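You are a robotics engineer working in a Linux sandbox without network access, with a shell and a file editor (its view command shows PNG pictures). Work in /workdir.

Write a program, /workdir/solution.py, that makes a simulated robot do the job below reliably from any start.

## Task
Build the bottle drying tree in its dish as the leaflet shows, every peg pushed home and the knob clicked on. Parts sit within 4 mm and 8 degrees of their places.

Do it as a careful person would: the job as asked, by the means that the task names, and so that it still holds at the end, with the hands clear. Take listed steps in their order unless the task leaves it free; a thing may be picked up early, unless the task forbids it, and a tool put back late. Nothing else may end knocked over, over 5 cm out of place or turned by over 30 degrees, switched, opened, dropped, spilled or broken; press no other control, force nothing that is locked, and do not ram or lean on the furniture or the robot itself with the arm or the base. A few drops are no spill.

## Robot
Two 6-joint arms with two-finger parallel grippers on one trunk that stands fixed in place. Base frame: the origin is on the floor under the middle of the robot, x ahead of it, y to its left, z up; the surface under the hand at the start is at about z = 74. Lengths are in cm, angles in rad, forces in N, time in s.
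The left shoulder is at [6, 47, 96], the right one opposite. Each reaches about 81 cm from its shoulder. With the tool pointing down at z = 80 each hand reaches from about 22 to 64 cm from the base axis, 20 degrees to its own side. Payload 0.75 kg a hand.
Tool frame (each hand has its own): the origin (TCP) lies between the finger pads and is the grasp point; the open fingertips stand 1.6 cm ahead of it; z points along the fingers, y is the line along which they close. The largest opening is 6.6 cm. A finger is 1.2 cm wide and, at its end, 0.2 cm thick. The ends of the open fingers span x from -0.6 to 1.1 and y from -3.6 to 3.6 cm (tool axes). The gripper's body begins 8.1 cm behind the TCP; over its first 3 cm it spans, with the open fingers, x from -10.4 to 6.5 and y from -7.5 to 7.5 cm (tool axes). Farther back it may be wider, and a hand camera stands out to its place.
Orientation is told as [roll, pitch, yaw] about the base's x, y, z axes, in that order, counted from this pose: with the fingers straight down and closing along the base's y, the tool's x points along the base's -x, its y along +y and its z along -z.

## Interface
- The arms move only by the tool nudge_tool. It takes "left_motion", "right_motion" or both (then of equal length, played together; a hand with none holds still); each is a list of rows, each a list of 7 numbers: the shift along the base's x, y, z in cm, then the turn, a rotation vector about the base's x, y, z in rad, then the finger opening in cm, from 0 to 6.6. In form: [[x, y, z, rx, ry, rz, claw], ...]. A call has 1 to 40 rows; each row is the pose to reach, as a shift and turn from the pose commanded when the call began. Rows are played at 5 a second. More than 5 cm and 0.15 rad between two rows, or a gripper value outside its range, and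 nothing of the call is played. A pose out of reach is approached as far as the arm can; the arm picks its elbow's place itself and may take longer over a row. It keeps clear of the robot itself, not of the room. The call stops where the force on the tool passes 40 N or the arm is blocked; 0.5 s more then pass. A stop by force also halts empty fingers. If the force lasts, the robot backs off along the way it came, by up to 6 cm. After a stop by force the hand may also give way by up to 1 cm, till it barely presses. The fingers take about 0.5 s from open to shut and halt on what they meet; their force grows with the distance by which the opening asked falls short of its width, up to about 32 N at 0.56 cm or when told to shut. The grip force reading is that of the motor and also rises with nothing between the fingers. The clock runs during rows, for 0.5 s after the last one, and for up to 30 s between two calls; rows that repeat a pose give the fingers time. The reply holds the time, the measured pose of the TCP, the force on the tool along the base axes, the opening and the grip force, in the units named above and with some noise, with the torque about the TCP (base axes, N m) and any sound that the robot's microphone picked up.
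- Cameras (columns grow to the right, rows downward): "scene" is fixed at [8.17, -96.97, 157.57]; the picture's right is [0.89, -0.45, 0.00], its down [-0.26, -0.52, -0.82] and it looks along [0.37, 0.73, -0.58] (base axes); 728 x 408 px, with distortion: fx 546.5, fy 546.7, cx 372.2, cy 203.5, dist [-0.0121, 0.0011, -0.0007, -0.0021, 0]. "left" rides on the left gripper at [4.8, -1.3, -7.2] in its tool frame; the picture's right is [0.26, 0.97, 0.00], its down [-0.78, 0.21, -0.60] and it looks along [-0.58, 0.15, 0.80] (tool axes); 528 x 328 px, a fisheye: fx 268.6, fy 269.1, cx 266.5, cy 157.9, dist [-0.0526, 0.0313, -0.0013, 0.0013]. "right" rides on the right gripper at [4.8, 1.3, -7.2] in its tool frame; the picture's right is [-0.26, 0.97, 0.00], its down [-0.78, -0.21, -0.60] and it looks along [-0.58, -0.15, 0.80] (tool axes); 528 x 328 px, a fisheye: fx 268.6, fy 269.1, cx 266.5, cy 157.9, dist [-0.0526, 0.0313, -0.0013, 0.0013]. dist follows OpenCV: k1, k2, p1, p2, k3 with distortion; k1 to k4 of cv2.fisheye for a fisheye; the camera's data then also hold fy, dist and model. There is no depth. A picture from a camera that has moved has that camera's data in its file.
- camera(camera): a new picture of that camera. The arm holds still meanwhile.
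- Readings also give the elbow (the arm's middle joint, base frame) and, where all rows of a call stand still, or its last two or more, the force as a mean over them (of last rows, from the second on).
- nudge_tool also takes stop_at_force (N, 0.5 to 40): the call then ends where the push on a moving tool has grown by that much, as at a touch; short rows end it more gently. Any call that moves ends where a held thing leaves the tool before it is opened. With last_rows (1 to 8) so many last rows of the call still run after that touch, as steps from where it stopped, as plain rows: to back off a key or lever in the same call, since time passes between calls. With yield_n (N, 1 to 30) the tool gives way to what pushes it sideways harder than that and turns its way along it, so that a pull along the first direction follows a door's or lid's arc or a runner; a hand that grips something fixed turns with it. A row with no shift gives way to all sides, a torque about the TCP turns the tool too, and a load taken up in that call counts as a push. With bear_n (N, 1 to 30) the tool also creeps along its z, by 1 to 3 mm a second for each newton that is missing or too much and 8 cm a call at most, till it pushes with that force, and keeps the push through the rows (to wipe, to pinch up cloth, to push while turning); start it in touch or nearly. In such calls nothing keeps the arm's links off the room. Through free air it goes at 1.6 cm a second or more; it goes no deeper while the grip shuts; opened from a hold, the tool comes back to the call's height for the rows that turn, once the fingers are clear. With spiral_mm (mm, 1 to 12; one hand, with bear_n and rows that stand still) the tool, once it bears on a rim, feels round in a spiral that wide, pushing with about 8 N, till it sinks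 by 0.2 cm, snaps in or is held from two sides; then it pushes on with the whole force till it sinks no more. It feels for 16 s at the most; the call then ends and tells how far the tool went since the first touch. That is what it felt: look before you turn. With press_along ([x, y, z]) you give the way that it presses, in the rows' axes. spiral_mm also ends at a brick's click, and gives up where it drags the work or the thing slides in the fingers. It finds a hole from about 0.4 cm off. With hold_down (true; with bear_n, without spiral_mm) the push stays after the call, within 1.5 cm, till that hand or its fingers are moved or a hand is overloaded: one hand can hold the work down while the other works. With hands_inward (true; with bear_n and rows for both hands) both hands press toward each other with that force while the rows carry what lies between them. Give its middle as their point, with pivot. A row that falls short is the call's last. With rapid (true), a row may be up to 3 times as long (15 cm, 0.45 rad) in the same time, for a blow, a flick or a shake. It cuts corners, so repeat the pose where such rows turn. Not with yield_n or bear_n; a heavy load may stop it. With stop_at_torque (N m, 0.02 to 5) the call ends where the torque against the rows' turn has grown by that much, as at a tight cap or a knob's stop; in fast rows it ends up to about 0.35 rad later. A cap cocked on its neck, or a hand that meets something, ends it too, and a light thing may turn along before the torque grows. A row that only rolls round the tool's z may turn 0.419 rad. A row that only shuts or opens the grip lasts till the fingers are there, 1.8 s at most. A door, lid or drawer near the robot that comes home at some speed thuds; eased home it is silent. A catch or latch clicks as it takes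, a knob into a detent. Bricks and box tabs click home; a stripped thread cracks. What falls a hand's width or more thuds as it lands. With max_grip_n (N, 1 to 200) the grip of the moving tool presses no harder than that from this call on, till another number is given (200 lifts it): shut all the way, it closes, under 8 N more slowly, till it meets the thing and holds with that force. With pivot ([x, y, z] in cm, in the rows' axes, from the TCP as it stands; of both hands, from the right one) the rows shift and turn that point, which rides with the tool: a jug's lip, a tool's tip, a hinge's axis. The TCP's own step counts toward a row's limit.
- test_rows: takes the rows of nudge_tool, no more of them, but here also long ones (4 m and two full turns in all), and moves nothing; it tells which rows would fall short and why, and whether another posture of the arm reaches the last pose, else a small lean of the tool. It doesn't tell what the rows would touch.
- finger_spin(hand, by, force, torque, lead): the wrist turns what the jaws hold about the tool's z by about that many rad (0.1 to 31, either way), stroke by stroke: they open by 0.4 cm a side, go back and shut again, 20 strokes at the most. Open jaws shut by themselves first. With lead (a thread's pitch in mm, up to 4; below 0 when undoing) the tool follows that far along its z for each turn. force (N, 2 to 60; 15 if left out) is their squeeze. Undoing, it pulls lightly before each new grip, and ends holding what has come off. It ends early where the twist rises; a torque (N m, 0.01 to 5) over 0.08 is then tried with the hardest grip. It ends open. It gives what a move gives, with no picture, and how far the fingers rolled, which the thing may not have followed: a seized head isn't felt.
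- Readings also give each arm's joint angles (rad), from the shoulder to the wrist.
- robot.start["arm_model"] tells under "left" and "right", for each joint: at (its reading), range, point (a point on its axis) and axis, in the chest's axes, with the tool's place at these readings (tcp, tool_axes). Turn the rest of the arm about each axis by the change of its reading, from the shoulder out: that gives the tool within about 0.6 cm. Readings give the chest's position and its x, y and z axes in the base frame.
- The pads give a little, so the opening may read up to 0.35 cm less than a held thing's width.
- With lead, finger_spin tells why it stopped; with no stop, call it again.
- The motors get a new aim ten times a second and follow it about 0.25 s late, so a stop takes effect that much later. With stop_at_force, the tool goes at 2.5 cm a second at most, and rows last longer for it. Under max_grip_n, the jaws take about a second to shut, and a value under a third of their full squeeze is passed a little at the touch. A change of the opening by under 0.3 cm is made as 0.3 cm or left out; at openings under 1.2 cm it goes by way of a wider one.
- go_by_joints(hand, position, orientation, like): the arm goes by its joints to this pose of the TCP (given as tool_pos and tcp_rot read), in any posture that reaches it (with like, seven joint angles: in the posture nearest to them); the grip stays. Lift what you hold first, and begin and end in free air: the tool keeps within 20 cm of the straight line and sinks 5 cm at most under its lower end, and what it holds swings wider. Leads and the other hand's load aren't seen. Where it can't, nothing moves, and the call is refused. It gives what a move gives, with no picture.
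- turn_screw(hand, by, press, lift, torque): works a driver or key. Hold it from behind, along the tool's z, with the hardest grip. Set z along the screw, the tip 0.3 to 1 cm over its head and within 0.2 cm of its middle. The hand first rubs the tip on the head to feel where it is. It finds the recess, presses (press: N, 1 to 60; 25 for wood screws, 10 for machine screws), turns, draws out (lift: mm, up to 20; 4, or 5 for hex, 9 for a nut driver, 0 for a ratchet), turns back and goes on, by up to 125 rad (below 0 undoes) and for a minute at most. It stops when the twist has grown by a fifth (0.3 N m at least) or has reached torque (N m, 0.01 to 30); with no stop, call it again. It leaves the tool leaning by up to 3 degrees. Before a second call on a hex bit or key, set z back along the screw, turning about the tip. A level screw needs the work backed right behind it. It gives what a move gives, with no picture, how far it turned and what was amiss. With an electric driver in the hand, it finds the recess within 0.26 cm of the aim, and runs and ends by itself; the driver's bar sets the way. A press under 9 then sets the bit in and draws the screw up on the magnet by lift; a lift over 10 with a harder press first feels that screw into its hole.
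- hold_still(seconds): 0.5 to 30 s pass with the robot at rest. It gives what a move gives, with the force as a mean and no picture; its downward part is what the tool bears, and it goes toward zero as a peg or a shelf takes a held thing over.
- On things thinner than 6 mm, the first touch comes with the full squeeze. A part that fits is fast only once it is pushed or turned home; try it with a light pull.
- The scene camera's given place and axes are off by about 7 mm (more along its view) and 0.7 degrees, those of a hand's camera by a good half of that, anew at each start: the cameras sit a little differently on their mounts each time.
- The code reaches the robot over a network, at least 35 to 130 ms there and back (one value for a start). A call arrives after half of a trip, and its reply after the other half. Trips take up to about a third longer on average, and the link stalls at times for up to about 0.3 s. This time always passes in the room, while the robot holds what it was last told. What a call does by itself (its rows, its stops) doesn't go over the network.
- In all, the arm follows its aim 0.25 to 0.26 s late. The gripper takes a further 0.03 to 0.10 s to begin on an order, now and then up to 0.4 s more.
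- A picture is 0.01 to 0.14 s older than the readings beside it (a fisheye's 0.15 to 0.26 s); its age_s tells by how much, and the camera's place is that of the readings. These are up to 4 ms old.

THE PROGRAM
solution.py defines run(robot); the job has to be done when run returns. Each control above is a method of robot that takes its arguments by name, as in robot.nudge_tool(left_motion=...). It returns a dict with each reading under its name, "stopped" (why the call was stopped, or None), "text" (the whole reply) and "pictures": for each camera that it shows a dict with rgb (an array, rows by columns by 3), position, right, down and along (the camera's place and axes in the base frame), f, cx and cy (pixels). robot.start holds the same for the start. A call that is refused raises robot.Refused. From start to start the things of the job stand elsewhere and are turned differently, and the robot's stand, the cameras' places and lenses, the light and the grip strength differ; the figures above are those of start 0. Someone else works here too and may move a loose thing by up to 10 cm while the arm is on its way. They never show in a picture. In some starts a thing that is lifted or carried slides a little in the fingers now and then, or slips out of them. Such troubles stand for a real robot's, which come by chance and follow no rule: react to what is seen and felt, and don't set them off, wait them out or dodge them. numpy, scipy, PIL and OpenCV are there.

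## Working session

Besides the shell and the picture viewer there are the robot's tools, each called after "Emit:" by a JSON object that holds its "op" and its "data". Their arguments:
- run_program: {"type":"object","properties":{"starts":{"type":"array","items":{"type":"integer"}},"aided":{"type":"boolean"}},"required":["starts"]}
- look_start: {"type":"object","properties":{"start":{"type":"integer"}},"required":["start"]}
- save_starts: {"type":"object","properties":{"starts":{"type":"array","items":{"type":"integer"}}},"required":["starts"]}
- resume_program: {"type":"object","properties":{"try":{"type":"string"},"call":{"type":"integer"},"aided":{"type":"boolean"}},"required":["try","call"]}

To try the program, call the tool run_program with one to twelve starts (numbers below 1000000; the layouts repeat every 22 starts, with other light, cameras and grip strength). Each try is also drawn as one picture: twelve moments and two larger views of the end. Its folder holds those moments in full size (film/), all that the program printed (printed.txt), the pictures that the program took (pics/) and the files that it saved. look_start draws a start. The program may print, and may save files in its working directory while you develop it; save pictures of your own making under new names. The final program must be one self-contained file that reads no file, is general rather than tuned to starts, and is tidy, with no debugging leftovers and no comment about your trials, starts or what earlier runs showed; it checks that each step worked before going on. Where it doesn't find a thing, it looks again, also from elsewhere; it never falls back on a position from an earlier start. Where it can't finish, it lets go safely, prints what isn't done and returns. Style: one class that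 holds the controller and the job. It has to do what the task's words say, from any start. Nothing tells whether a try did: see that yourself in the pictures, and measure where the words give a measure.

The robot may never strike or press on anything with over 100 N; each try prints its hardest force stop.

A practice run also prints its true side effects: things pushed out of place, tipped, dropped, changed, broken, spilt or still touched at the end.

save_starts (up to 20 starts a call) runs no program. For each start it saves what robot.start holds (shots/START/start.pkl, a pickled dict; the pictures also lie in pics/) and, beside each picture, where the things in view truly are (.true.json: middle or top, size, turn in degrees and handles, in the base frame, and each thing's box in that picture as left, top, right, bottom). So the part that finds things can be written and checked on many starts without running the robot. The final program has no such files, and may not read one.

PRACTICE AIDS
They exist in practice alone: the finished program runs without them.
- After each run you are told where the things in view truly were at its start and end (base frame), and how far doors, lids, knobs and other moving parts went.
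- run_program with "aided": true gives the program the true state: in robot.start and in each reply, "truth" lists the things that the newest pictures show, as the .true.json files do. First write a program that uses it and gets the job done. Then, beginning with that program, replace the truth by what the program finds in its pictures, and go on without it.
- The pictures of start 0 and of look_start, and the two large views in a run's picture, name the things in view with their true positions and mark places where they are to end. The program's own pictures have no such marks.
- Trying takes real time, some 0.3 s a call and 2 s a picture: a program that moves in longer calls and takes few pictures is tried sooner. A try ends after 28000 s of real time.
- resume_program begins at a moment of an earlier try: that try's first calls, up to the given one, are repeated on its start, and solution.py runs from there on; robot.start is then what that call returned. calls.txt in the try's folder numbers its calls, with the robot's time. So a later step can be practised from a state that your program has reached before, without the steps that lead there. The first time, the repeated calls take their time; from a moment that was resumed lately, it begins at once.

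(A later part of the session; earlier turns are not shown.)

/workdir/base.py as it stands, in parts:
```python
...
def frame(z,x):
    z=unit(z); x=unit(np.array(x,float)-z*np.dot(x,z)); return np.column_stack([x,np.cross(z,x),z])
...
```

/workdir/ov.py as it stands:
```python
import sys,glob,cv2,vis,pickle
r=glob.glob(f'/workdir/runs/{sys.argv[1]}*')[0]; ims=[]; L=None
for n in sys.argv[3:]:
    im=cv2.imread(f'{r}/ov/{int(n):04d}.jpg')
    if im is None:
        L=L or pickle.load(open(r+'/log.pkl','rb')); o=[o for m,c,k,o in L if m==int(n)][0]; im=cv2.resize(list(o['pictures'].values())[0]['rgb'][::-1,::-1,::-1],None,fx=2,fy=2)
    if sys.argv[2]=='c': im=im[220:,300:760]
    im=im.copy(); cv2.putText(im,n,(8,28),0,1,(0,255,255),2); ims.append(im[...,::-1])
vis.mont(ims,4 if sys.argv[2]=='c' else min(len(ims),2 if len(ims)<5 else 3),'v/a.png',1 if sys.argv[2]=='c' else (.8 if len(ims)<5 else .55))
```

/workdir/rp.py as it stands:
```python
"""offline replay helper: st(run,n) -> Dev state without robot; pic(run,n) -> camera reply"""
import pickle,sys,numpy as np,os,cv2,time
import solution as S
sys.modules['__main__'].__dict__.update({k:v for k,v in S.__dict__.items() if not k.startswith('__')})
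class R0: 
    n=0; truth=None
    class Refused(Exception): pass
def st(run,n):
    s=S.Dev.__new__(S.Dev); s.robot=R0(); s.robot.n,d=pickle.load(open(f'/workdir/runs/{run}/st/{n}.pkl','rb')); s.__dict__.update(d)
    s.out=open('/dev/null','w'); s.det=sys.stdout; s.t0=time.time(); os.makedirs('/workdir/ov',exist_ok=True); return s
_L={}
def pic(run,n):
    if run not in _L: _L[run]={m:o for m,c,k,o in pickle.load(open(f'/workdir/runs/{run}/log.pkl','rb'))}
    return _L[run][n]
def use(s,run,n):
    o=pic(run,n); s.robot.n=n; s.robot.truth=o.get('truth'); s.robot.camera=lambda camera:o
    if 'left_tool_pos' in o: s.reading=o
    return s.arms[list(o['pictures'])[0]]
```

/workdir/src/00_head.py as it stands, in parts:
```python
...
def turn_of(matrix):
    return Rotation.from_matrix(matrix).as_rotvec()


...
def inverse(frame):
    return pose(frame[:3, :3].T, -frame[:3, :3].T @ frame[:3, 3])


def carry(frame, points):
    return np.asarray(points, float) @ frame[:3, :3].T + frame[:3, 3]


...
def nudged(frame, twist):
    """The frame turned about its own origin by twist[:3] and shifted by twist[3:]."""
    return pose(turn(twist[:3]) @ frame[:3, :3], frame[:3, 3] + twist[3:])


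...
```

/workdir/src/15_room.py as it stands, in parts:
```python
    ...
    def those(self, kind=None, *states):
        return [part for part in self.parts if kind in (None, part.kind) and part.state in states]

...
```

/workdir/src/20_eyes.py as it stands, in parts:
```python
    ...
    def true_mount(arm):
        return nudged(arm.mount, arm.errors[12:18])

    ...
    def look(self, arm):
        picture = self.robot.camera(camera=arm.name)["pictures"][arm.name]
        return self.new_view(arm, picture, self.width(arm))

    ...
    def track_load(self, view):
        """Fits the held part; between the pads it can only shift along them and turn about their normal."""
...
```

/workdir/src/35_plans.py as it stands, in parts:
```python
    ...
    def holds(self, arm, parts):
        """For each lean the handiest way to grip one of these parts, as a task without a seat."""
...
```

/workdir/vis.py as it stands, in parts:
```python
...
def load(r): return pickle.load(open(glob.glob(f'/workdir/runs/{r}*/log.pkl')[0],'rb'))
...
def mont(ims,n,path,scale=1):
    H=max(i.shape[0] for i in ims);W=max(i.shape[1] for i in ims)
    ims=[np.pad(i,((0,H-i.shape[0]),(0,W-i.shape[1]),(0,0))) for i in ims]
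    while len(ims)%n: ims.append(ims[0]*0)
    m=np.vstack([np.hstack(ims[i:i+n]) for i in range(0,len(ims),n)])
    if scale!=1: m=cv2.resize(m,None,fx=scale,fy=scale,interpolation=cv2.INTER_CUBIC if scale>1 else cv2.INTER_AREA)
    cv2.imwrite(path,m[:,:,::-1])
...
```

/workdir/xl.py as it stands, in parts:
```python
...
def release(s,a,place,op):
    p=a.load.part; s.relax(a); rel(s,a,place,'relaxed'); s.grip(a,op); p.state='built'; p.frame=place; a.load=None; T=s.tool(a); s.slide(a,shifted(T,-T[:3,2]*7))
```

```bash
cd /workdir; for r in 11 19; do echo "== $r"; grep -v -E "  gone peg|  leave|  key " runs/025_start$r/dev.txt | cut -c1-190; done
```

```text
== 11
[30] search: unfound [] dish0(57 -1) hub13(62 17) hub14(62 -19) hub15(50 20) cup16(52 -19) knob17(73 7)
[36]   gone hub13 loose (62 17)
[37] TROUBLE the hub is not where it was step/add_part/take/expect
[42] search: unfound [] dish0(57 -1) hub13(62 17) hub14(62 -19) hub15(50 20) cup16(52 -19) knob17(73 7)
[52] assemble@51 l hub13 c0.6 t=88
[54]   !! stopped in row 5 (left hand): the held thing left the tool; the commanded pose is now the measured one None
[55]   LOST hub13 (59 11 90)
[55] TROUBLE a part slipped out of the fingers step/add_part/assemble/line_up/travel/through/perform
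[59] search: unfound [] dish0(57 -1) hub13(61 15) hub14(62 -19) hub15(50 20) cup16(52 -19) knob17(73 7)
[69] assemble@68 l hub13 c0.6 t=118
[88]   press True (-0.12 0.01 1.46) -> 4N (0.03 -0.02 0.09)
[95]   seat hub13(0.01 -0.02 0.05) T(0.3 -0.4 -0.0)y-0
[110] move@95 r lean 0.6 by 0 turned -1 (54.9 -2.6) T(0.3 -0.3 -0.0)y-1 true yaws -91 -1
[123] assemble@122 l peg7 c0.9 r peg2 c0.4 t=209
[147]   press True (0.06 0.01 1.86)(0.16 0.02 1.88) -> 12N (0.28 -0.21 0.01)(0.08 -0.02 -0.10)
[154]   seat peg7(0.01 0.01 0.18) peg2(0.03 0.00 0.24) 
[169] move@154 r lean 0.6 by -40 turned -40 (53.5 -1.8) T(0.3 -0.3 -0.1)y-1 true yaws -126 -38
[184] move@169 r lean 0.6 by -32 turned -71 (53.5 -2.2) T(0.3 -0.3 -0.1)y-0 true yaws -134 -46
[199] move@184 r lean 0.6 by -23 turned -93 (53.3 -1.9) T(0.4 -0.3 -0.1)y-1 true yaws -154 -66
[212] assemble@211 l peg8 c0.3 r peg3 c1.1 t=376
[236]   press True (-0.19 0.06 1.82)(-0.02 -0.00 1.82) -> 15N (-0.00 0.17 -0.43)(0.00 0.22 -0.06)
[243]   seat peg8(-0.03 0.03 0.17) peg3(0.00 0.01 0.00) 
[253] assemble@252 r hub14 c0.0 t=453
[274]   press True (0.01 -0.00 1.62) -> 4N (-0.12 0.15 0.15)
[281]   seat hub14(-0.01 0.01 0.10) T(0.3 -0.3 -0.0)y-1
[294] assemble@293 l peg9 c0.8 r peg4 c0.1 t=523
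[316]   press True (0.16 -0.06 1.98)(-0.02 -0.03 1.83) -> 12N (0.04 0.12 0.07)(0.09 -0.15 -0.24)
[323]   seat peg9(0.01 0.01 0.00) peg4(0.00 -0.01 0.26) 
[334]   !! stopped in row 23 (right hand): the held thing left the tool; the commanded pose is now the measured one None
[335]   LOST hub14 (54 -2 91)
[335] TROUBLE a part slipped out of the fingers step/add_pegs/turn_tree/move_tree/through/perform
[353] move@335 r lean 0.6 by 60 turned -35 (54.4 -3.2) T(0.1 -0.4 -0.1)y-0 true yaws -96 -5 -50
[362]   got r hub14 off (0.21 -0.10 0.24) (0 -0 0) w 1.48
[363]   !! stopped in row 18 (right hand): the held thing left the tool; the commanded pose is now the measured one None
[364]   LOST hub14 (54 -3 92)
[364] TROUBLE a part slipped out of the fingers step/add_pegs/turn_tree/move_tree/through/perform
[375]   got r hub14 off (0.33 0.01 0.29) (0 0 -0) w 1.48
[376]   !! stopped in row 15 (right hand): the held thing left the tool; the commanded pose is now the measured one None
[377]   LOST hub14 (54 -2 92)
[377] TROUBLE a part slipped out of the fingers step/add_pegs/turn_tree/move_tree/through/perform
[396] TROUBLE the hub is not where it was step/add_pegs/turn_tree/move_tree/expect
[396] END t=724 real 1305 {'hub': 1, 'peg': 6, 'cup': 1, 'knob': 1} pegs 12 proud max 33.70 z(78.5 81.1 86.5) true yaws -59 31 -12 dish moved 3.9 31
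== 19
[58]   !! reach [('right', "row 8 (row 8: the arm would meet the robot's body; short by 0.6 cm and 0.017 rad)")]
[60]   !! reach [('right', "row 2 (row 2: the arm would meet the robot's body; short by 0.6 cm and 0.087 rad)")]
[73] search: unfound [] dish0(48 3) hub13(61 22) hub14(62 -16) hub15(45 20) cup16(38 -28) knob17(72 2)
[87] assemble@86 r hub14 c0.1 t=146
[108]   press True (-0.03 0.11 1.49) -> 4N (-0.02 0.10 0.17)
[115]   seat hub14(0.01 0.01 0.04) T(0.5 0.3 -0.0)y0
[125]   got l hub14 off (0.07 -0.04 0.39) (0 -0 0) w 1.48
[130] move@115 l lean 0.4 by 0 turned 1 (46.8 3.5) T(0.5 0.3 -0.0)y1 true yaws 10 -80
[143] assemble@142 l peg7 c0.1 r peg2 c0.5 t=245
[164]   press True (0.01 -0.00 1.78)(0.14 -0.04 1.80) -> 12N (-0.03 0.19 -0.45)(0.11 -0.07 -0.09)
[171]   seat peg7(-0.01 0.03 0.16) peg2(0.03 -0.02 0.14) 
[187] move@171 l lean 0.6 by 69 turned 69 (45.4 3.0) T(0.4 0.4 -0.0)y0 true yaws 77 -12
[200] assemble@199 l peg9 c0.1 r peg4 c0.2 t=356
[221]   press True (0.21 0.07 1.77)(-0.13 0.10 1.86) -> 15N (0.01 0.13 -0.26)(0.14 -0.01 -0.30)
[228]   seat peg9(0.01 0.01 0.21) peg4(0.02 -0.02 0.08) 
[238] assemble@237 l hub13 c0.0 t=429
[258]   press True (-0.04 0.03 1.34) -> 4N (0.16 -0.02 0.19)
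[265]   seat hub13(-0.01 -0.02 0.08) T(0.5 0.3 -0.0)y0
[282] move@265 l lean 0.4 by -43 turned 26 (45.1 3.1) T(0.6 0.3 -0.1)y0 true yaws 37 -54 82
[295] assemble@294 l peg10 c0.0 r peg3 c0.1 t=535
[317]   press True (-0.09 -0.18 1.83)(0.05 -0.08 1.92) -> 15N (-0.07 0.10 -0.22)(-0.19 -0.14 -0.40)
[324]   seat peg10(0.02 0.01 0.03) peg3(-0.04 -0.00 0.12) 
[339] move@324 l lean 0.5 by -60 turned -32 (45.7 3.3) T(0.4 0.3 -0.1)y0 true yaws -12 -104 30
[352] assemble@351 l peg8 c0.7 r peg5 c0.7 t=655
[378]   press True (-0.09 -0.06 1.83)(0.20 -0.06 1.93) -> 18N (0.14 0.14 -0.53)(0.26 0.02 0.04)
[385]   seat peg8(-0.01 -0.00 0.19) peg5(-0.01 -0.01 0.21) 
[395] assemble@394 l hub15 c0.0 t=740
[415]   press True (-0.05 -0.04 1.47) -> 4N (-0.02 0.14 0.12)
[422]   seat hub15(-0.01 0.03 0.08) T(0.6 0.3 -0.0)y0
[436] assemble@435 l peg11 c0.1 r peg6 c0.3 t=810
[460]   press True (-0.07 0.02 1.83)(0.13 0.07 1.79) -> 18N (0.07 0.07 -0.34)(0.22 0.17 -0.37)
[467]   seat peg11(0.00 0.00 0.04) peg6(0.00 -0.00 0.01) 
[467] TROUBLE no peg can be brought to its seat step/add_pegs/need
[467] TROUBLE no peg can be brought to its seat step/add_pegs/need
[467] TROUBLE no peg can be brought to its seat step/add_pegs/need
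[467] TROUBLE no peg can be brought to its seat step/add_pegs/need
[467] TROUBLE no peg can be brought to its seat step/add_pegs/need
[467] TROUBLE no peg can be brought to its seat step/add_pegs/need
[467] END t=870 real 1708 {'peg': 2, 'cup': 1, 'knob': 1} pegs 12 proud max 17.07 z(81.1 86.5 91.9) true yaws -12 -103 31 -104 dish moved 2.0 -22
```

```bash
cd /workdir && for r in 15 9; do echo "== $r"; grep -v -E "  gone peg|  leave|  key |press True|assemble@.*peg|seat (hub|peg).*[^D] $" runs/025_start$r/dev.txt | cut -c1-170 | head -70; done
```

```text
== 15
[28]   gone knob17 glimpsed (64 -26)
[42] search: unfound [] dish0(51 -1) hub13(62 16) hub14(62 -18) hub15(46 16) cup16(52 -18) knob17(44 -23)
[56] assemble@55 l hub13 c0.1 t=96
[85]   seat hub13(0.01 0.01 0.03) T(-0.1 -0.2 0.0)y-0
[100] move@85 r lean 0.5 by 0 turned 0 (48.3 -3.4) T(-0.1 -0.2 -0.0)y-0 true yaws -97 -97
[158] move@143 r lean 0.5 by -54 turned -54 (47.8 -3.6) T(-0.1 -0.1 -0.0)y-0 true yaws -147 -150
[173] move@158 r lean 0.4 by -20 turned -74 (47.7 -3.6) T(-0.0 -0.2 -0.0)y-0 true yaws -167 -169
[227] assemble@226 l hub15 c0.1 t=416
[254]   seat hub15(0.01 0.02 0.06) T(-0.0 -0.2 0.0)y-0
[271] move@254 r lean 0.4 by 43 turned -31 (47.8 -4.4) T(-0.0 -0.2 -0.0)y-0 true yaws -129 -127 -171
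[328] move@313 r lean 0.6 by 57 turned 25 (48.0 -4.2) T(-0.1 -0.3 -0.1)y-1 true yaws -79 -80 -122
[344] move@328 r lean 0.4 by 32 turned 57 (48.2 -4.2) T(0.0 -0.1 -0.0)y-0 true yaws -50 -48 -92
[398] assemble@397 r hub14 c0.0 t=746
[409]   load right hub14 ['LOAD n412 sh0.83 su12 (0 -0 0)(0.24 -0.01 0.35)']
[430]   seat hub14(0.01 0.02 0.05) T(-0.1 -0.2 -0.0)y-0
[493] move@475 r lean 0.5 by 40 turned 97 (48.1 -4.1) T(-0.2 -0.2 -0.1)y-0 true yaws -17 -15 -58 -11
[496] TROUBLE the peg is not where it was step/add_pegs/take/expect
[501] search: unfound [] dish0(48 -4) cup16(52 -18) knob17(44 -23)
[529]   press False (-0.01 0.11 1.90)(-0.04 -0.03 1.78) -> 6N (0.01 0.21 1.85)(0.04 0.06 1.10)
[569] TROUBLE the hub is not where it was step/turn_tree/move_tree/expect
[573] search: unfound [] dish0(48 -4) cup16(52 -18) knob17(44 -23)
[591] TROUBLE the hub is not where it was step/turn_tree/move_tree/expect
[597] search: unfound [] dish0(48 -4) cup16(52 -18) knob17(44 -23)
[617] assemble@616 r cup16 c0.0 t=1143
[634]   press False (-0.04 0.21 1.94) -> 4N (0.06 0.12 1.91)
[649]   press False (-0.11 -0.00 2.05) -> 4N (-0.07 -0.08 2.00)
[660]   press False (-0.09 0.12 2.12) -> 4N (-0.14 -0.05 2.12)
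[671]   press False (0.08 0.02 2.03) -> 4N (0.21 0.08 2.02)
[682]   press False (-0.25 0.20 2.03) -> 4N (-0.23 0.14 2.02)
[693]   press False (-0.09 0.36 1.99) -> 4N (-0.09 0.33 1.98)
[704]   press False (-0.06 -0.04 1.96) -> 4N (0.01 -0.14 1.95)
[715]   press False (0.00 0.11 2.04) -> 4N (0.06 0.04 2.05)
[717] TROUBLE a cup does not go onto its seat step/add_part/assemble
[718] assemble@717 r cup16 c0.2 t=1330
[736]   press False (0.00 0.03 2.11) -> 4N (-0.01 0.06 2.12)
[751]   press False (-0.09 0.23 1.96) -> 4N (-0.03 0.06 1.94)
[766]   press False (-0.13 0.21 2.19) -> 4N (-0.10 0.03 2.18)
[777]   press False (-0.10 0.29 2.20) -> 4N (0.07 0.12 2.20)
[788]   press False (-0.36 0.20 2.16) -> 4N (-0.40 0.03 2.13)
[799]   press False (-0.04 0.38 2.14) -> 4N (-0.03 0.09 2.14)
[814]   press False (-0.12 -0.20 2.02) -> 4N (0.01 -0.29 2.00)
[829]   press False (-0.10 0.19 2.03) -> 4N (-0.03 0.08 1.99)
[831] TROUBLE a cup does not go onto its seat step/add_part/assemble
[832] assemble@831 r cup16 c0.1 t=1529
[865]   press False (0.01 0.08 1.66) -> 4N (-0.08 0.06 1.51)
[946] TROUBLE a cup does not go onto its seat step/add_part/assemble
[946] END t=1722 real 3918 {'cup': 1, 'knob': 1} pegs 12 proud max 0.04 z(81.1 86.5 91.9) true yaws -85 -87 -132 -87 dish moved 3.6 12
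== 9
[54] search: unfound [] dish0(55 -10) hub13(56 9) hub14(52 -28) hub15(39 12) cup16(39 -30) knob17(35 -15)
[70] assemble@69 r hub15 c1.7 t=120
[97]   seat hub15(-0.01 0.01 0.05) T(0.2 0.5 0.0)y0
[112] move@97 r lean 0.4 by 0 turned -2 (53.2 -9.6) T(0.2 0.4 -0.0)y1 true yaws 178 87
[125] TROUBLE the fingers did not get the peg step/add_pegs/take
[136] TROUBLE the fingers did not get the peg step/add_pegs/take
[147] TROUBLE the fingers did not get the peg step/add_pegs/take
[158] TROUBLE the fingers did not get the peg step/add_pegs/take
[171]   load left peg7 ['LOADX n231 sh0.77 su18 (0 0 0)(0.00 0.00 0.00)']
[177]   load left peg7 ['LOADX n164 sh0.51 su14 (0 0 0)(0.00 0.00 0.00)']
[195]   load left peg7 ['LOADX n179 sh0.68 su16 (0 0 0)(0.00 0.00 0.00)']
[216] move@200 r lean 0.6 by -77 turned -79 (52.3 -8.4) T(0.1 0.4 -0.0)y1 true yaws 102 11
[229]   got l peg8 off (-0.09 0.21 0.24) (-0 -0 0) w 1.06
[272] assemble@271 r hub14 c0.1 t=490
[301]   seat hub14(-0.01 -0.01 0.09) T(-0.1 0.6 0.0)y0
[318] move@301 r lean 0.4 by 43 turned -36 (51.6 -8.6) T(-0.1 0.5 -0.1)y1 true yaws 140 51 6
[334]   load left peg10 ['LOADX n194 sh0.46 su4 (0 0 0)(0.00 0.00 0.00)']
[379] move@364 r lean 0.5 by 52 turned 14 (51.5 -8.2) T(-0.2 0.5 -0.1)y0 true yaws -177 95 51
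[395] move@379 r lean 0.4 by 49 turned 63 (51.7 -8.5) T(-0.1 0.6 -0.1)y1 true yaws -130 141 98
[416]   load left peg12 ['LOADX n197 sh0.60 su5 (0 0 0)(0.00 0.00 0.00)']
[449]   got l hub13 off (0.41 -0.19 0.15) (0 1 0) w 1.5
[450] put_down hub13 (37 9)
[472] assemble@471 r hub13 c0.0 t=875
[499]   seat hub13(-0.00 0.04 0.13) T(-0.1 0.6 0.1)y0
[516] move@499 r lean 0.6 by -43 turned 20 (50.6 -7.9) T(-0.1 0.5 -0.1)y1 true yaws -165 104 57 -170
[528]   got r peg4 off (-0.16 0.02 0.28) (0 -0 -0) w 1.04
[578] move@562 r lean 0.6 by -77 turned -56 (51.0 -7.5) T(-0.1 0.5 -0.1)y1 true yaws 128 38 -5 133
[595] move@578 r lean 0.5 by -34 turned -91 (51.2 -7.9) T(-0.2 0.5 -0.1)y0 true yaws 105 13 -35 100
[655] move@640 r lean 0.6 by 46 turned -46 (51.4 -8.3) T(-0.2 0.5 -0.1)y1 true yaws 133 42 -6 127
[672] move@655 r lean 0.5 by 46 turned 0 (51.2 -8.0) T(-0.3 0.5 -0.1)y1 true yaws 167 79 36 171
[693] assemble@692 r cup16 c0.0 t=1309
[720]   seat cup16(-0.02 0.02 0.14) 
[731] assemble@730 r knob17 c0.1 t=1376
[753]   !! None snap
[760]   seat knob17(0.01 0.04 -0.01) 
[762] END t=1433 real 3094 {} pegs 12 proud max 0.02 z(81.1 86.5 91.9) true yaws 167 79 37 173 dish moved 3.5 -13
```

```bash
cd /workdir && grep -E "mv hand|move@|LOST" runs/025_start11/det.txt | cut -c1-130 | sed -n 6,62p
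```

```text
[110] move@95 r lean 0.6 by 0 turned -1 (54.9 -2.6) T(0.3 -0.3 -0.0)y-1 true yaws -91 -1
[165]   mv hand 0.0 w 1.53 f (-5 -6 -1) true yaws -126 -39
[166]   mv hand 0.2 w 1.53 f (-1 1 -1) true yaws -126 -39
[167]   mv hand -0.3 w 2.92 f (-1 -0 -0) true yaws -126 -38
[168]   mv hand 0.1 w 2.92 f (5 6 -2) true yaws -126 -38
[169] move@154 r lean 0.6 by -40 turned -40 (53.5 -1.8) T(0.3 -0.3 -0.1)y-1 true yaws -126 -38
[179]   mv hand 0.0 w 1.86 f (7 5 0) true yaws -134 -46
[180]   mv hand 2.4 w 1.81 f (-5 -3 0) true yaws -134 -46/t1
[181]   mv hand 2.6 w 1.8 f (3 3 2) true yaws -134 -46/t1
[182]   mv hand 2.4 w 2.9 f (2 1 -0) true yaws -134 -46
[183]   mv hand 2.8 w 2.9 f (5 4 -2) true yaws -134 -46
[184] move@169 r lean 0.6 by -32 turned -71 (53.5 -2.2) T(0.3 -0.3 -0.1)y-0 true yaws -134 -46
[194]   mv hand -0.0 w 1.57 f (6 4 0) true yaws -152 -65
[195]   mv hand 2.5 w 1.51 f (-8 -6 3) true yaws -154 -66/t1
[196]   mv hand 2.3 w 1.51 f (-1 -2 -1) true yaws -154 -66/t1
[197]   mv hand 2.3 w 2.92 f (-2 -2 -0) true yaws -154 -66
[198]   mv hand 2.8 w 2.92 f (5 4 -0) true yaws -154 -66
[199] move@184 r lean 0.6 by -23 turned -93 (53.3 -1.9) T(0.4 -0.3 -0.1)y-1 true yaws -154 -66
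[334]   mv hand 0.0 w 0.0 f (-2 -2 1) true yaws -143 -53/t4 -98/t4
[335]   mv hand -0.2 w 0.0 f (5 4 4) true yaws -143 -53/t3 -98/t3
[335]   LOST hub14 (54 -2 91)
[349]   mv hand -0.0 w 1.57 f (-8 -4 -0) true yaws -96 -2/t1 -44/t1
[350]   mv hand -0.0 w 1.59 f (-5 -4 0) true yaws -96 -2/t1 -44/t1
[351]   mv hand 0.4 w 2.9 f (-1 -1 0) true yaws -96 -5 -50
[352]   mv hand -0.2 w 2.9 f (3 2 -0) true yaws -96 -5 -50
[353] move@335 r lean 0.6 by 60 turned -35 (54.4 -3.2) T(0.1 -0.4 -0.1)y-0 true yaws -96 -5 -50
[363]   mv hand 0.0 w 0.0 f (1 -0 0) true yaws -95 -5/t3 -50/t3
[364]   mv hand 0.0 w 0.0 f (-4 -4 -0) true yaws -95 -5/t3 -50/t3
[364]   LOST hub14 (54 -3 92)
[376]   mv hand -0.0 w 0.0 f (-2 -1 1) true yaws -95 -5/t1 -49/t1
[377]   mv hand -0.1 w 0.0 f (-3 -3 -1) true yaws -95 -5/t1 -49/t1
[377]   LOST hub14 (54 -2 92)
[389]   mv hand -0.0 w 1.83 f (-6 -4 -0) true yaws -61 33/t1 -10/t1
[390]   mv hand -8.2 w 1.65 f (6 4 -0) true yaws -61 32 -10
[391]   mv hand -5.5 w 1.65 f (2 2 -0) true yaws -60 34/t1 -8/t1
[392]   mv hand -5.4 w 1.66 f (-2 -2 0) true yaws -59 34/t1 -8/t1
[393]   mv hand -5.3 w 2.86 f (-2 -2 -1) true yaws -59 31 -12
[394]   mv hand -5.0 w 2.86 f (4 4 -0) true yaws -59 31 -12
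```

```bash
cd /workdir && grep -E "mv hand|move@|LOST" runs/025_start15/det.txt | cut -c1-130 | tail -36
```

```text
[267]   mv hand -4.7 w 1.5 f (-2 -3 -2) true yaws -129 -127/t1 -171/t2
[268]   mv hand -4.7 w 1.5 f (0 -0 -0) true yaws -129 -127/t1 -171/t2
[269]   mv hand -4.7 w 2.88 f (-1 -2 -0) true yaws -129 -127 -171
[270]   mv hand -4.7 w 2.88 f (3 2 -0) true yaws -129 -127 -171
[271] move@254 r lean 0.4 by 43 turned -31 (47.8 -4.4) T(-0.0 -0.2 -0.0)y-0 true yaws -129 -127 -171
[324]   mv hand -0.0 w 1.5 f (-6 -4 -1) true yaws -80 -76 -118
[325]   mv hand 0.2 w 1.5 f (-2 -0 -2) true yaws -79 -75 -118
[326]   mv hand 0.7 w 2.9 f (-2 -2 -0) true yaws -79 -80 -122
[327]   mv hand 0.1 w 2.9 f (-0 -0 -2) true yaws -79 -80 -122
[328] move@313 r lean 0.6 by 57 turned 25 (48.0 -4.2) T(-0.1 -0.3 -0.1)y-1 true yaws -79 -80 -122
[338]   mv hand 0.0 w 1.52 f (2 3 -1) true yaws -50 -46 -89
[339]   mv hand -7.7 w 1.5 f (-4 -5 -0) true yaws -50 -50/t4 -95
[340]   mv hand -4.8 w 1.5 f (-1 -0 1) true yaws -50 -49/t3 -92
[341]   mv hand -4.6 w 1.5 f (2 1 -1) true yaws -50 -48/t1 -92/t1
[342]   mv hand -4.7 w 2.9 f (1 2 0) true yaws -50 -48 -92
[343]   mv hand -4.8 w 2.9 f (3 4 -0) true yaws -50 -48 -92
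[344] move@328 r lean 0.4 by 32 turned 57 (48.2 -4.2) T(0.0 -0.1 -0.0)y-0 true yaws -50 -48 -92
[486]   mv hand 0.0 w 1.52 f (2 4 0) true yaws -17 -13 -53 -5
[487]   mv hand -13.8 w 1.5 f (-2 -4 -1) true yaws -17 -15 -60 -17/t1
[488]   mv hand -5.4 w 1.5 f (4 6 1) true yaws -17 -14 -56 -9/t1
[489]   mv hand -8.1 w 1.5 f (-1 -1 -2) true yaws -17 -15 -57/t1 -11/t1
[490]   mv hand -7.7 w 1.5 f (2 2 1) true yaws -17 -15 -58 -11/t1
[491]   mv hand -7.7 w 2.9 f (-0 -0 0) true yaws -17 -15 -58 -11
[492]   mv hand -8.0 w 2.9 f (4 4 0) true yaws -17 -15 -58 -11
[493] move@475 r lean 0.5 by 40 turned 97 (48.1 -4.1) T(-0.2 -0.2 -0.1)y-0 true yaws -17 -15 -58 -11
[564]   mv hand -0.0 w 1.5 f (-4 -7 -1) true yaws -44 -48 -98 -56
[565]   mv hand 0.1 w 1.5 f (2 3 0) true yaws -44 -48 -98/t1 -55/t1
[566]   mv hand -0.4 w 2.9 f (1 0 -0) true yaws -44 -45 -87 -39
[567]   mv hand -0.2 w 2.9 f (1 0 -2) true yaws -44 -45 -87 -39
[583]   mv hand -0.0 w 1.5 f (-3 -5 -1) true yaws -85 -89 -139/t1 -96/t1
[584]   mv hand 14.1 w 1.47 f (3 3 -1) true yaws -85 -87 -131 -84
[585]   mv hand 5.5 w 1.47 f (-4 -5 -3) true yaws -85 -88/t1 -136/t1 -93
[586]   mv hand 8.1 w 1.47 f (-2 -1 -0) true yaws -85 -88 -135 -90
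[587]   mv hand 8.0 w 1.47 f (-0 -1 -1) true yaws -85 -88 -135 -90
[588]   mv hand 8.0 w 2.88 f (-0 -0 -1) true yaws -85 -88 -135 -90
[589]   mv hand 7.9 w 2.88 f (4 4 1) true yaws -85 -88 -135 -90
```

```bash
cd /workdir
grep -E "^\[(11[3-9]|12[0-5]|15[0-9]|16[0-9]|17[01])\]" runs/025_start9/det.txt | grep -v "see r" | cut -c1-200 | head -24; grep -E "key " runs/025_start15/dev.txt; python3 ov.py 025_start9 c 117 121 156 171
```

```text
[114]   see l dish0 n368 sh0.85 r0.8 su8 d0.04 T(0.2 0.4 -0.0)y-0 | hub13 n156 sh0.82 r1.0 su3 d0.02 T(0.1 0.5 -0.0)y0
[119]   see l dish0 n300 sh0.86 r1.0 su5 d0.02 T(0.2 0.4 -0.0)y-0 | hub13 n147 sh0.79 r0.9 su2 d0.01 T(0.1 0.5 -0.0)y0
[125]     got r peg2 off (-0.04 0.08 0.12) (-0 -0 -0) w 1.04
[125] TROUBLE the fingers did not get the peg step/add_pegs/take
[125]   STEP t=214 real 231
[150]   see l dish0 n131 sh0.80 r0.8 su0 d0.00 T(0.2 0.5 -0.0)y-0
[153]   see l dish0 n117 sh0.84 r0.6 su2 d0.00 T(0.2 0.5 -0.0)y-0
[158] TROUBLE the fingers did not get the peg step/add_pegs/take
[158]   STEP t=270 real 308
[159]   take left peg7 lean 0.35
[161]   see l dish0 n131 sh0.82 r0.8 su0 d0.00 T(0.2 0.5 -0.0)y-0
[164]   see l dish0 n117 sh0.85 r0.6 su1 d0.00 T(0.1 0.4 -0.0)y-0
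[168]     got l peg7 off (0.03 0.17 0.21) (-0 0 0) w 1.04
[168]   STEP t=288 real 332
[169] assemble@168 l peg7 c1.4 r peg2 c0.1 t=290
[171]   load left peg7 ['LOADX n231 sh0.77 su18 (0 0 0)(0.00 0.00 0.00)']
[171]   see l LOADX n231 sh0.77 su18 (0 0 0)(0.00 0.00 0.00) | dish0 n165 sh0.91 r0.8 su3 d0.06 T(0.1 0.4 -0.0)y-0 | hub13 n90 sh0.70 r0.2 su1 d0.01 T(-0.1 0.6 -0.1)y1 | hub15 n243 sh0.80 r0.9 su5 d0.
[44]   key right -5
[46]   key right -9
[611]   key left -0
[615]   key left -0[ WARN:0@0.211] global loadsave.cpp:275 findDecoder imread_('/workdir/runs/025_start9/ov/0117.jpg'): can't open/read file: check file path/integrity
Traceback (most recent call last):
  File "/workdir/ov.py", line 6, in <module>
    L=L or pickle.load(open(r+'/log.pkl','rb')); o=[o for m,c,k,o in L if m==int(n)][0]; im=cv2.resize(list(o['pictures'].values())[0]['rgb'][::-1,::-1,::-1],None,fx=2,fy=2)
                                                   ~~~~~~~~~~~~~~~~~~~~~~~~~~~~~~~~~^^^
IndexError: list index out of range
```

View /workdir/v/a.png

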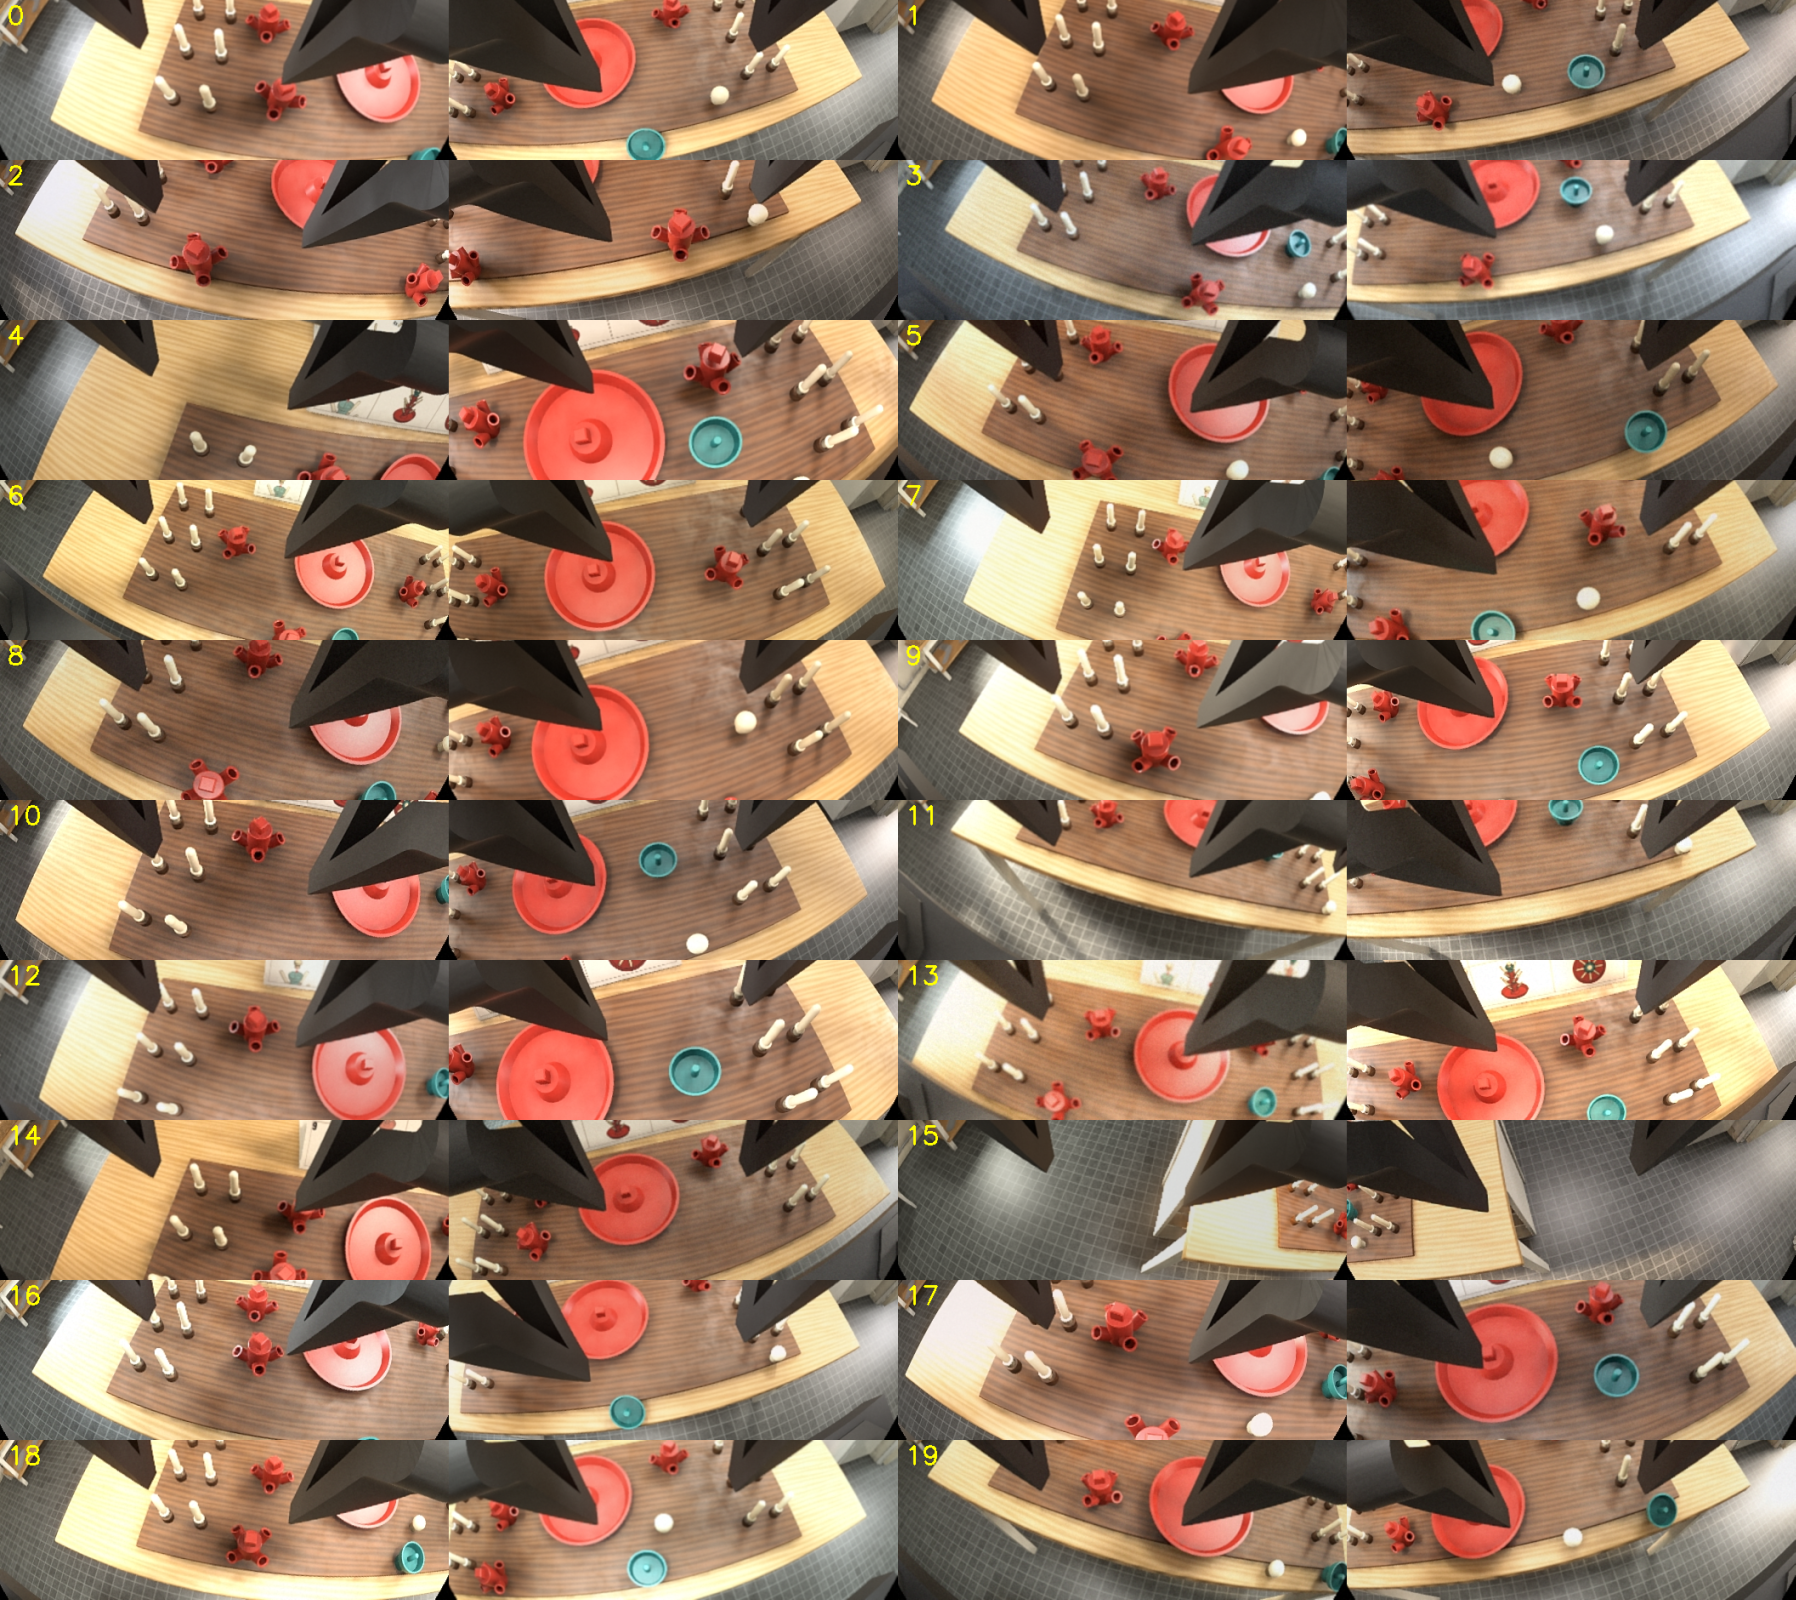

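```bash
cd /workdir && rm v/a.png; python3 - <<'E'
import cv2,numpy as np,pickle,vis
ims=[]
for r,ns in (('025_start9',(153,164,171,177)),('025_start15',(611,615))):
  for n in ns:
    im=cv2.imread(f'runs/{r}/ov/{n:04d}.jpg')[160:,260:800].copy(); cv2.putText(im,str(n),(8,28),0,1,(0,255,255),2); ims.append(im[...,::-1])
vis.mont(ims,3,'v/a.png',.85)
E
sed -n '150,160p' runs/025_start9/calls.txt | tr '\n' ';'; grep -E "^\[(60[0-9]|61[0-9]|62[0-9]|63[0-4])\]" runs/025_start15/det.txt | cut -c1-150 | head -20
```

```text
150 256.3 s camera;151 258.1 s nudge_tool;152 260.6 s nudge_tool;153 260.8 s camera;154 263.4 s nudge_tool;155 265.8 s nudge_tool;156 268.3 s nudge_tool;157 269.5 s nudge_tool;158 270.5 s nudge_tool;159 272.7 s nudge_tool;160 274.6 s nudge_tool;[602]   see r dish0 n205 sh0.86 r0.6 su1 d0.01 T(-0.0 -0.3 -0.0)y-30 | cup16 n402 sh0.82 r0.0 su8 d0.00  | Xpeg2 n71 sh0.41 r0.5 su2 d0.00  | Xpeg9 n6
[606]     got r cup16 off (0.07 -0.08 0.08) (0 -0 -0) w 0.86
[606]   STEP t=1122 real 2500
[609]   see r LOAD n316 sh0.72 su3 (0 0 -1)(-0.09 -0.04 0.08) | Xhub14 n45 sh0.53 r1.0 su2 d0.00 
[611]   key left -0
[613]   see r LOAD n315 sh0.73 su3 (-0 -0 0)(-0.04 0.01 0.03)
[615]   key left -0
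[616]   STEP t=1142 real 2540
[617] assemble@616 r cup16 c0.0 t=1143
[619]   see r LOAD n319 sh0.72 su3 (-0 0 1)(0.01 0.03 0.01) | Xpeg8 n62 sh0.40 r0.0 su5 d0.00 
[621]   see l Xpeg7 n72 sh0.00 r0.6 su8 d0.00  | Xhub14 n180 sh0.35 r0.9 su21 d0.00  | Xcup16 n173 sh0.34 r0.0 su5 d0.00 
[622]   see r LOAD n319 sh0.71 su3 (-0 -0 0)(-0.00 0.00 0.00) | Xpeg8 n62 sh0.39 r0.0 su6 d0.00  | Xpeg12 n34 sh0.47 r0.0 su0 d0.00 
[623]   see l Xpeg7 n71 sh0.00 r0.7 su8 d0.00  | Xhub14 n196 sh0.33 r0.9 su14 d0.00  | Xcup16 n174 sh0.38 r0.0 su5 d0.00 
[627]   see r LOAD n319 sh0.73 su3 (-0 0 0)(0.02 0.01 -0.02) | Xpeg12 n63 sh0.43 r0.0 su6 d0.00  | Xpeg8 n71 sh0.49 r0.0 su6 d0.00  | Xhub14 n51 sh0.4
[628]   see l Xpeg7 n71 sh0.00 r0.8 su4 d0.00  | Xhub14 n180 sh0.34 r0.9 su5 d0.00  | cup16 n146 sh0.82 r0.0 su35 d0.01 
[631]   line_up (0.10 0.02 2.83) (0.10 0.05 2.52) (0.08 -0.02 2.29) (-0.04 0.21 1.94)
[634]   press from (-0.04 0.21 1.94)
[634]   press False (-0.04 0.21 1.94) -> 4N (0.06 0.12 1.91)
```

View /workdir/v/a.png

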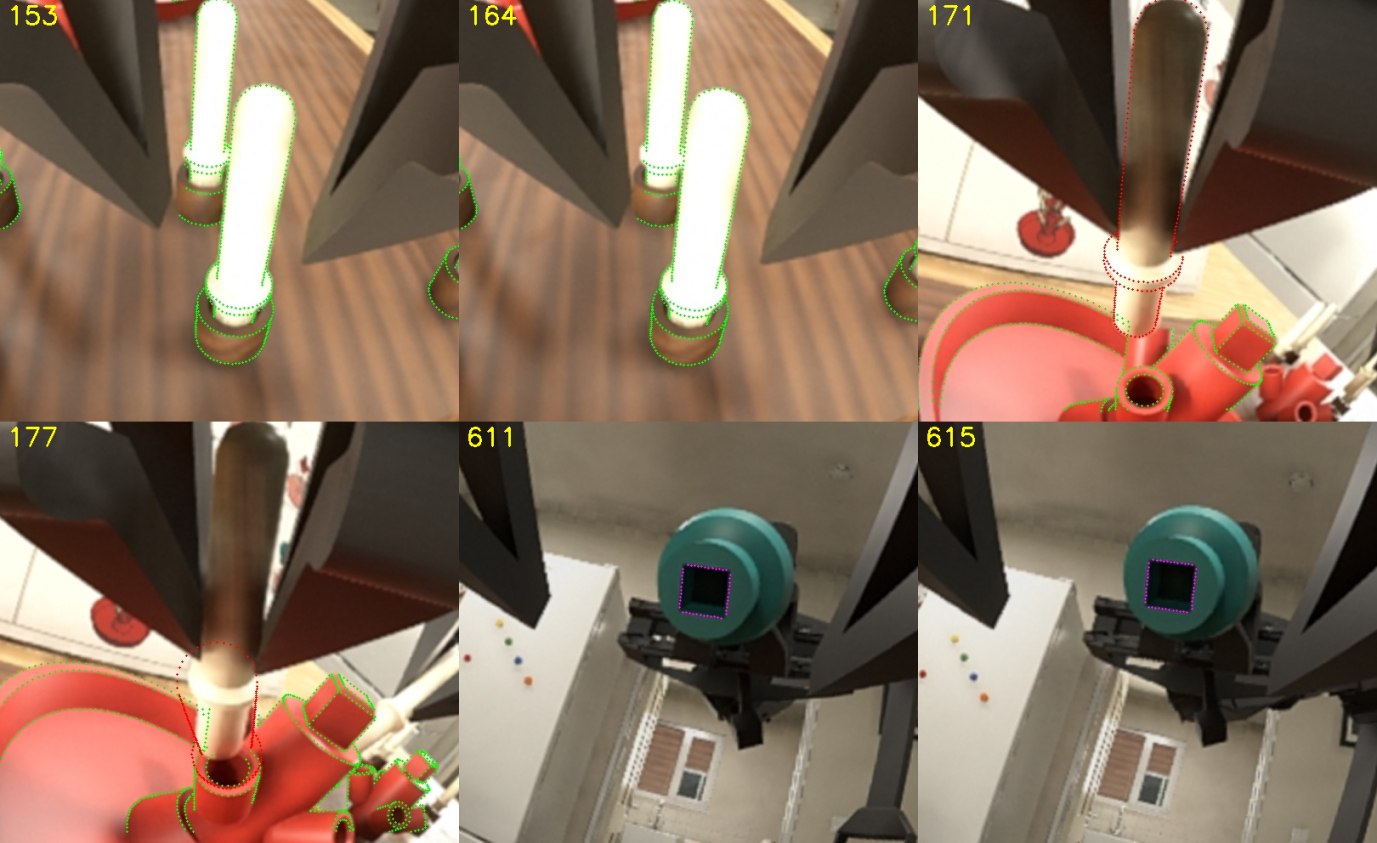

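```bash
cd /workdir && cat > t.py <<'E'
from rp import *
np.set_printoptions(precision=3,suppress=True,linewidth=170)
s=st('025_start9',168)
for a in s.arms.values(): print(a.name,a.errors[12:18],np.sqrt(np.diag(s.doubt)[a.slot+12:a.slot+18]))
for n in (171,177):
    a=use(s,'025_start9',n); v=s.look(a); al=s.align
    def align(*x,**k):
        f=al(*x,**k); R=s.true_mount(a)[:3,:3]; fr=s.true_mount(a)@S.nudged(a.load.taken,f.twist)@S.inverse(s.true_mount(a)@a.load.taken)
        print(n,'sh %.2f su %.0f'%(f.share,f.surprise),np.degrees(S.turn_of(fr[:3,:3])),S.carry(fr,S.PAD)-S.PAD); return f
    s.align=align; s.track_load(v); del s.align
for r,n in(('025_start11',51),('025_start19',86)):
    s=st(r,n); print(r,[(p.kind,p.frame[:3,3].round(2)) for p in s.parts if p.kind in('hub','cup','knob')],s.leaflet_foot)
for r,n in(('025_start15',55),('025_start9',69)):
    s=st(r,n); print(r,[(p.kind,p.frame[2,3].round(2)) for p in s.parts if p.kind in('hub','cup','knob')],s.leaflet_foot)
s=st('025_start19',467); hub=[p for p in s.built if p.kind=='hub'][-1]
print([(p.state,p.frame[:3,3].round(1),p.rack) for p in s.parts if p.kind=='peg' and p.state!='built'])
print([len(s.holds(a,s.those('peg','loose'))) for a in s.arms.values()])
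E
python3 t.py; grep fingers runs/025_start9/det.txt | head -4;  grep -E "^\[(56[4-9]|57[0-3]|59[0-7])\]" runs/025_start15/det.txt | grep see | cut -c1-330
```

```text
left [-0.012  0.011  0.017 -0.201  0.576  0.37 ] [0.001 0.001 0.002 0.028 0.032 0.034]
right [-0.002  0.009 -0.003  0.314 -0.096 -0.04 ] [0.001 0.001 0.003 0.028 0.031 0.033]
171 sh 0.77 su 25 [-0.619  0.909  0.538] [-0.18   0.329  0.176]
171 sh 0.77 su 19 [-0.578  1.152  0.525] [-0.195  0.332  0.194]
171 sh 0.77 su 18 [-0.58   1.216  0.524] [-0.196  0.332  0.195]
[171]   load left peg7 ['LOADX n231 sh0.77 su18 (0 0 0)(0.00 0.00 0.00)']
177 sh 0.70 su 24 [-0.359  1.306  0.131] [-0.187  0.317  0.189]
177 sh 0.71 su 17 [-0.304  1.653  0.023] [-0.205  0.318  0.209]
177 sh 0.49 su 14 [  1.14  -21.435   0.61 ] [1.794 0.054 2.052]
[177]   load left peg7 ['LOADX n163 sh0.49 su14 (0 0 0)(0.00 0.00 0.00)']
025_start11 [('hub', array([61.74, 17.47, 75.01])), ('hub', array([ 61.55, -19.05,  75.04])), ('hub', array([50.37, 19.56, 74.99])), ('cup', array([ 52.12, -18.94,  74.96])), ('knob', array([73.21,  6.65, 75.26]))] 74.64736661617314
025_start19 [('hub', array([60.88, 22.48, 75.01])), ('hub', array([ 62.04, -15.66,  74.98])), ('hub', array([44.94, 20.08, 75.02])), ('cup', array([ 37.89, -28.43,  74.54])), ('knob', array([72.05,  1.65, 75.52]))] 73.50995520534609
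025_start15 [('hub', np.float64(74.97)), ('hub', np.float64(75.03)), ('hub', np.float64(74.97)), ('cup', np.float64(75.05)), ('knob', np.float64(75.24))] 72.22303904130904
025_start9 [('hub', np.float64(74.95)), ('hub', np.float64(75.01)), ('hub', np.float64(74.96)), ('cup', np.float64(74.94)), ('knob', np.float64(75.06))] 66.35612212481523
[('loose', array([ 55.2, -24.3,  75. ]), True), ('loose', array([ 55.2, -24.3,  75. ]), True)]
[0, 4]
[0]   fingers left True [-0.31  0.68  0.5 ]
[1]   fingers right True [ 0.31 -0.05 -0.02]
[125] TROUBLE the fingers did not get the peg step/add_pegs/take
[136] TROUBLE the fingers did not get the peg step/add_pegs/take
[568]   see r Xpeg1 n139 sh0.47 r0.3 su2 d0.00  | Xpeg12 n68 sh0.35 r0.0 su6 d0.00  | Xpeg8 n64 sh0.53 r0.0 su2 d0.00  | Xhub14 n316 sh0.51 r1.0 su24 d0.00 
[569]   see r Xpeg1 n145 sh0.43 r0.4 su5 d0.00  | Xpeg12 n66 sh0.42 r0.0 su6 d0.00  | Xpeg8 n74 sh0.47 r0.3 su7 d0.00  | Xhub14 n319 sh0.54 r1.0 su28 d0.00 
[571]   see r hub14 n189 sh0.81 r0.6 su7 d0.24 T(-0.0 -0.2 -0.1)y-1 | hub15 n130 sh0.74 r1.0 su4 d0.07 T(-0.1 -0.2 -0.1)y-0 | hub13 n138 sh0.72 r0.9 su3 d0.12 T(-0.1 -0.3 -0.1)y1 | cup16 n153 sh0.90 r0.0 su3 d0.00  | knob17 n48 sh0.94 r0.0 su1 d0.00  | +dish0(50 -4) n326 sh0.79 su1
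[573]   see r dish0 n311 sh0.93 r0.9 su1 d0.06 T(-0.1 -0.2 0.0)y-3 | hub14 n284 sh0.74 r0.9 su8 d0.08 T(-0.1 -0.2 -0.0)y-1 | hub15 n217 sh0.81 r0.8 su4 d0.01 T(-0.1 -0.2 -0.0)y0 | hub13 n199 sh0.82 r1.0 su3 d0.01 T(-0.1 -0.2 -0.0)y-0 | cup16 n148 sh0.95 r0.0 su6 d0.01 
[590]   see r Xpeg8 n147 sh0.52 r0.1 su2 d0.00  | Xpeg12 n79 sh0.39 r0.2 su1 d0.00  | Xpeg7 n79 sh0.51 r0.5 su9 d0.00  | Xhub14 n338 sh0.39 r0.7 su27 d0.00 
[591]   see r Xpeg8 n97 sh0.49 r0.1 su3 d0.00  | Xpeg7 n66 sh0.00 r0.6 su2 d0.00  | Xpeg12 n75 sh0.49 r0.2 su1 d0.00  | Xhub14 n353 sh0.31 r0.7 su6 d0.00 
[593]   see r hub14 n162 sh0.83 r1.0 su1 d0.02 T(0.1 -0.1 -0.0)y-0 | Xpeg7 n52 sh0.44 r0.0 su2 d0.00  | hub15 n152 sh0.80 r0.7 su2 d0.07 T(0.0 -0.2 -0.0)y-0 | hub13 n137 sh0.58 r1.0 su3 d0.14 T(-0.1 -0.3 0.0)y-1 | cup16 n151 sh0.88 r0.0 su2 d0.00  | knob17 n48 sh0.88 r0.0 su1 d0.00  | -dish0(49 -5) n280 sh0.24 su1 | -dish0(43 -4
[595]   see l hub15 n40 sh0.70 r0.9 su1 d0.05 T(-0.2 -0.3 -0.0)y2 | hub13 n150 sh0.63 r0.7 su3 d0.13 T(-0.2 -0.3 0.0)y1 | +dish0(48 -5) n303 sh0.84 su4
[597]   see r dish0 n358 sh0.56 r0.9 su1 d0.14 T(-0.1 -0.3 -0.0)y-31 | Xpeg7 n110 sh0.54 r0.2 su10 d0.00  | Xpeg6 n116 sh0.00 r1.0 su2 d0.00  | Xpeg8 n67 sh0.34 r0.0 su1 d0.00  | hub14 n221 sh0.56 r0.8 su10 d0.10 T(-0.1 -0.3 -0.0)y-22 | Xpeg2 n81 sh0.35 r0.0 su4 d0.00  | Xpeg12 n56 sh0.46 r0.0 su2 d0.00  | Xpeg3 n78 sh0.37 r0.0 
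```

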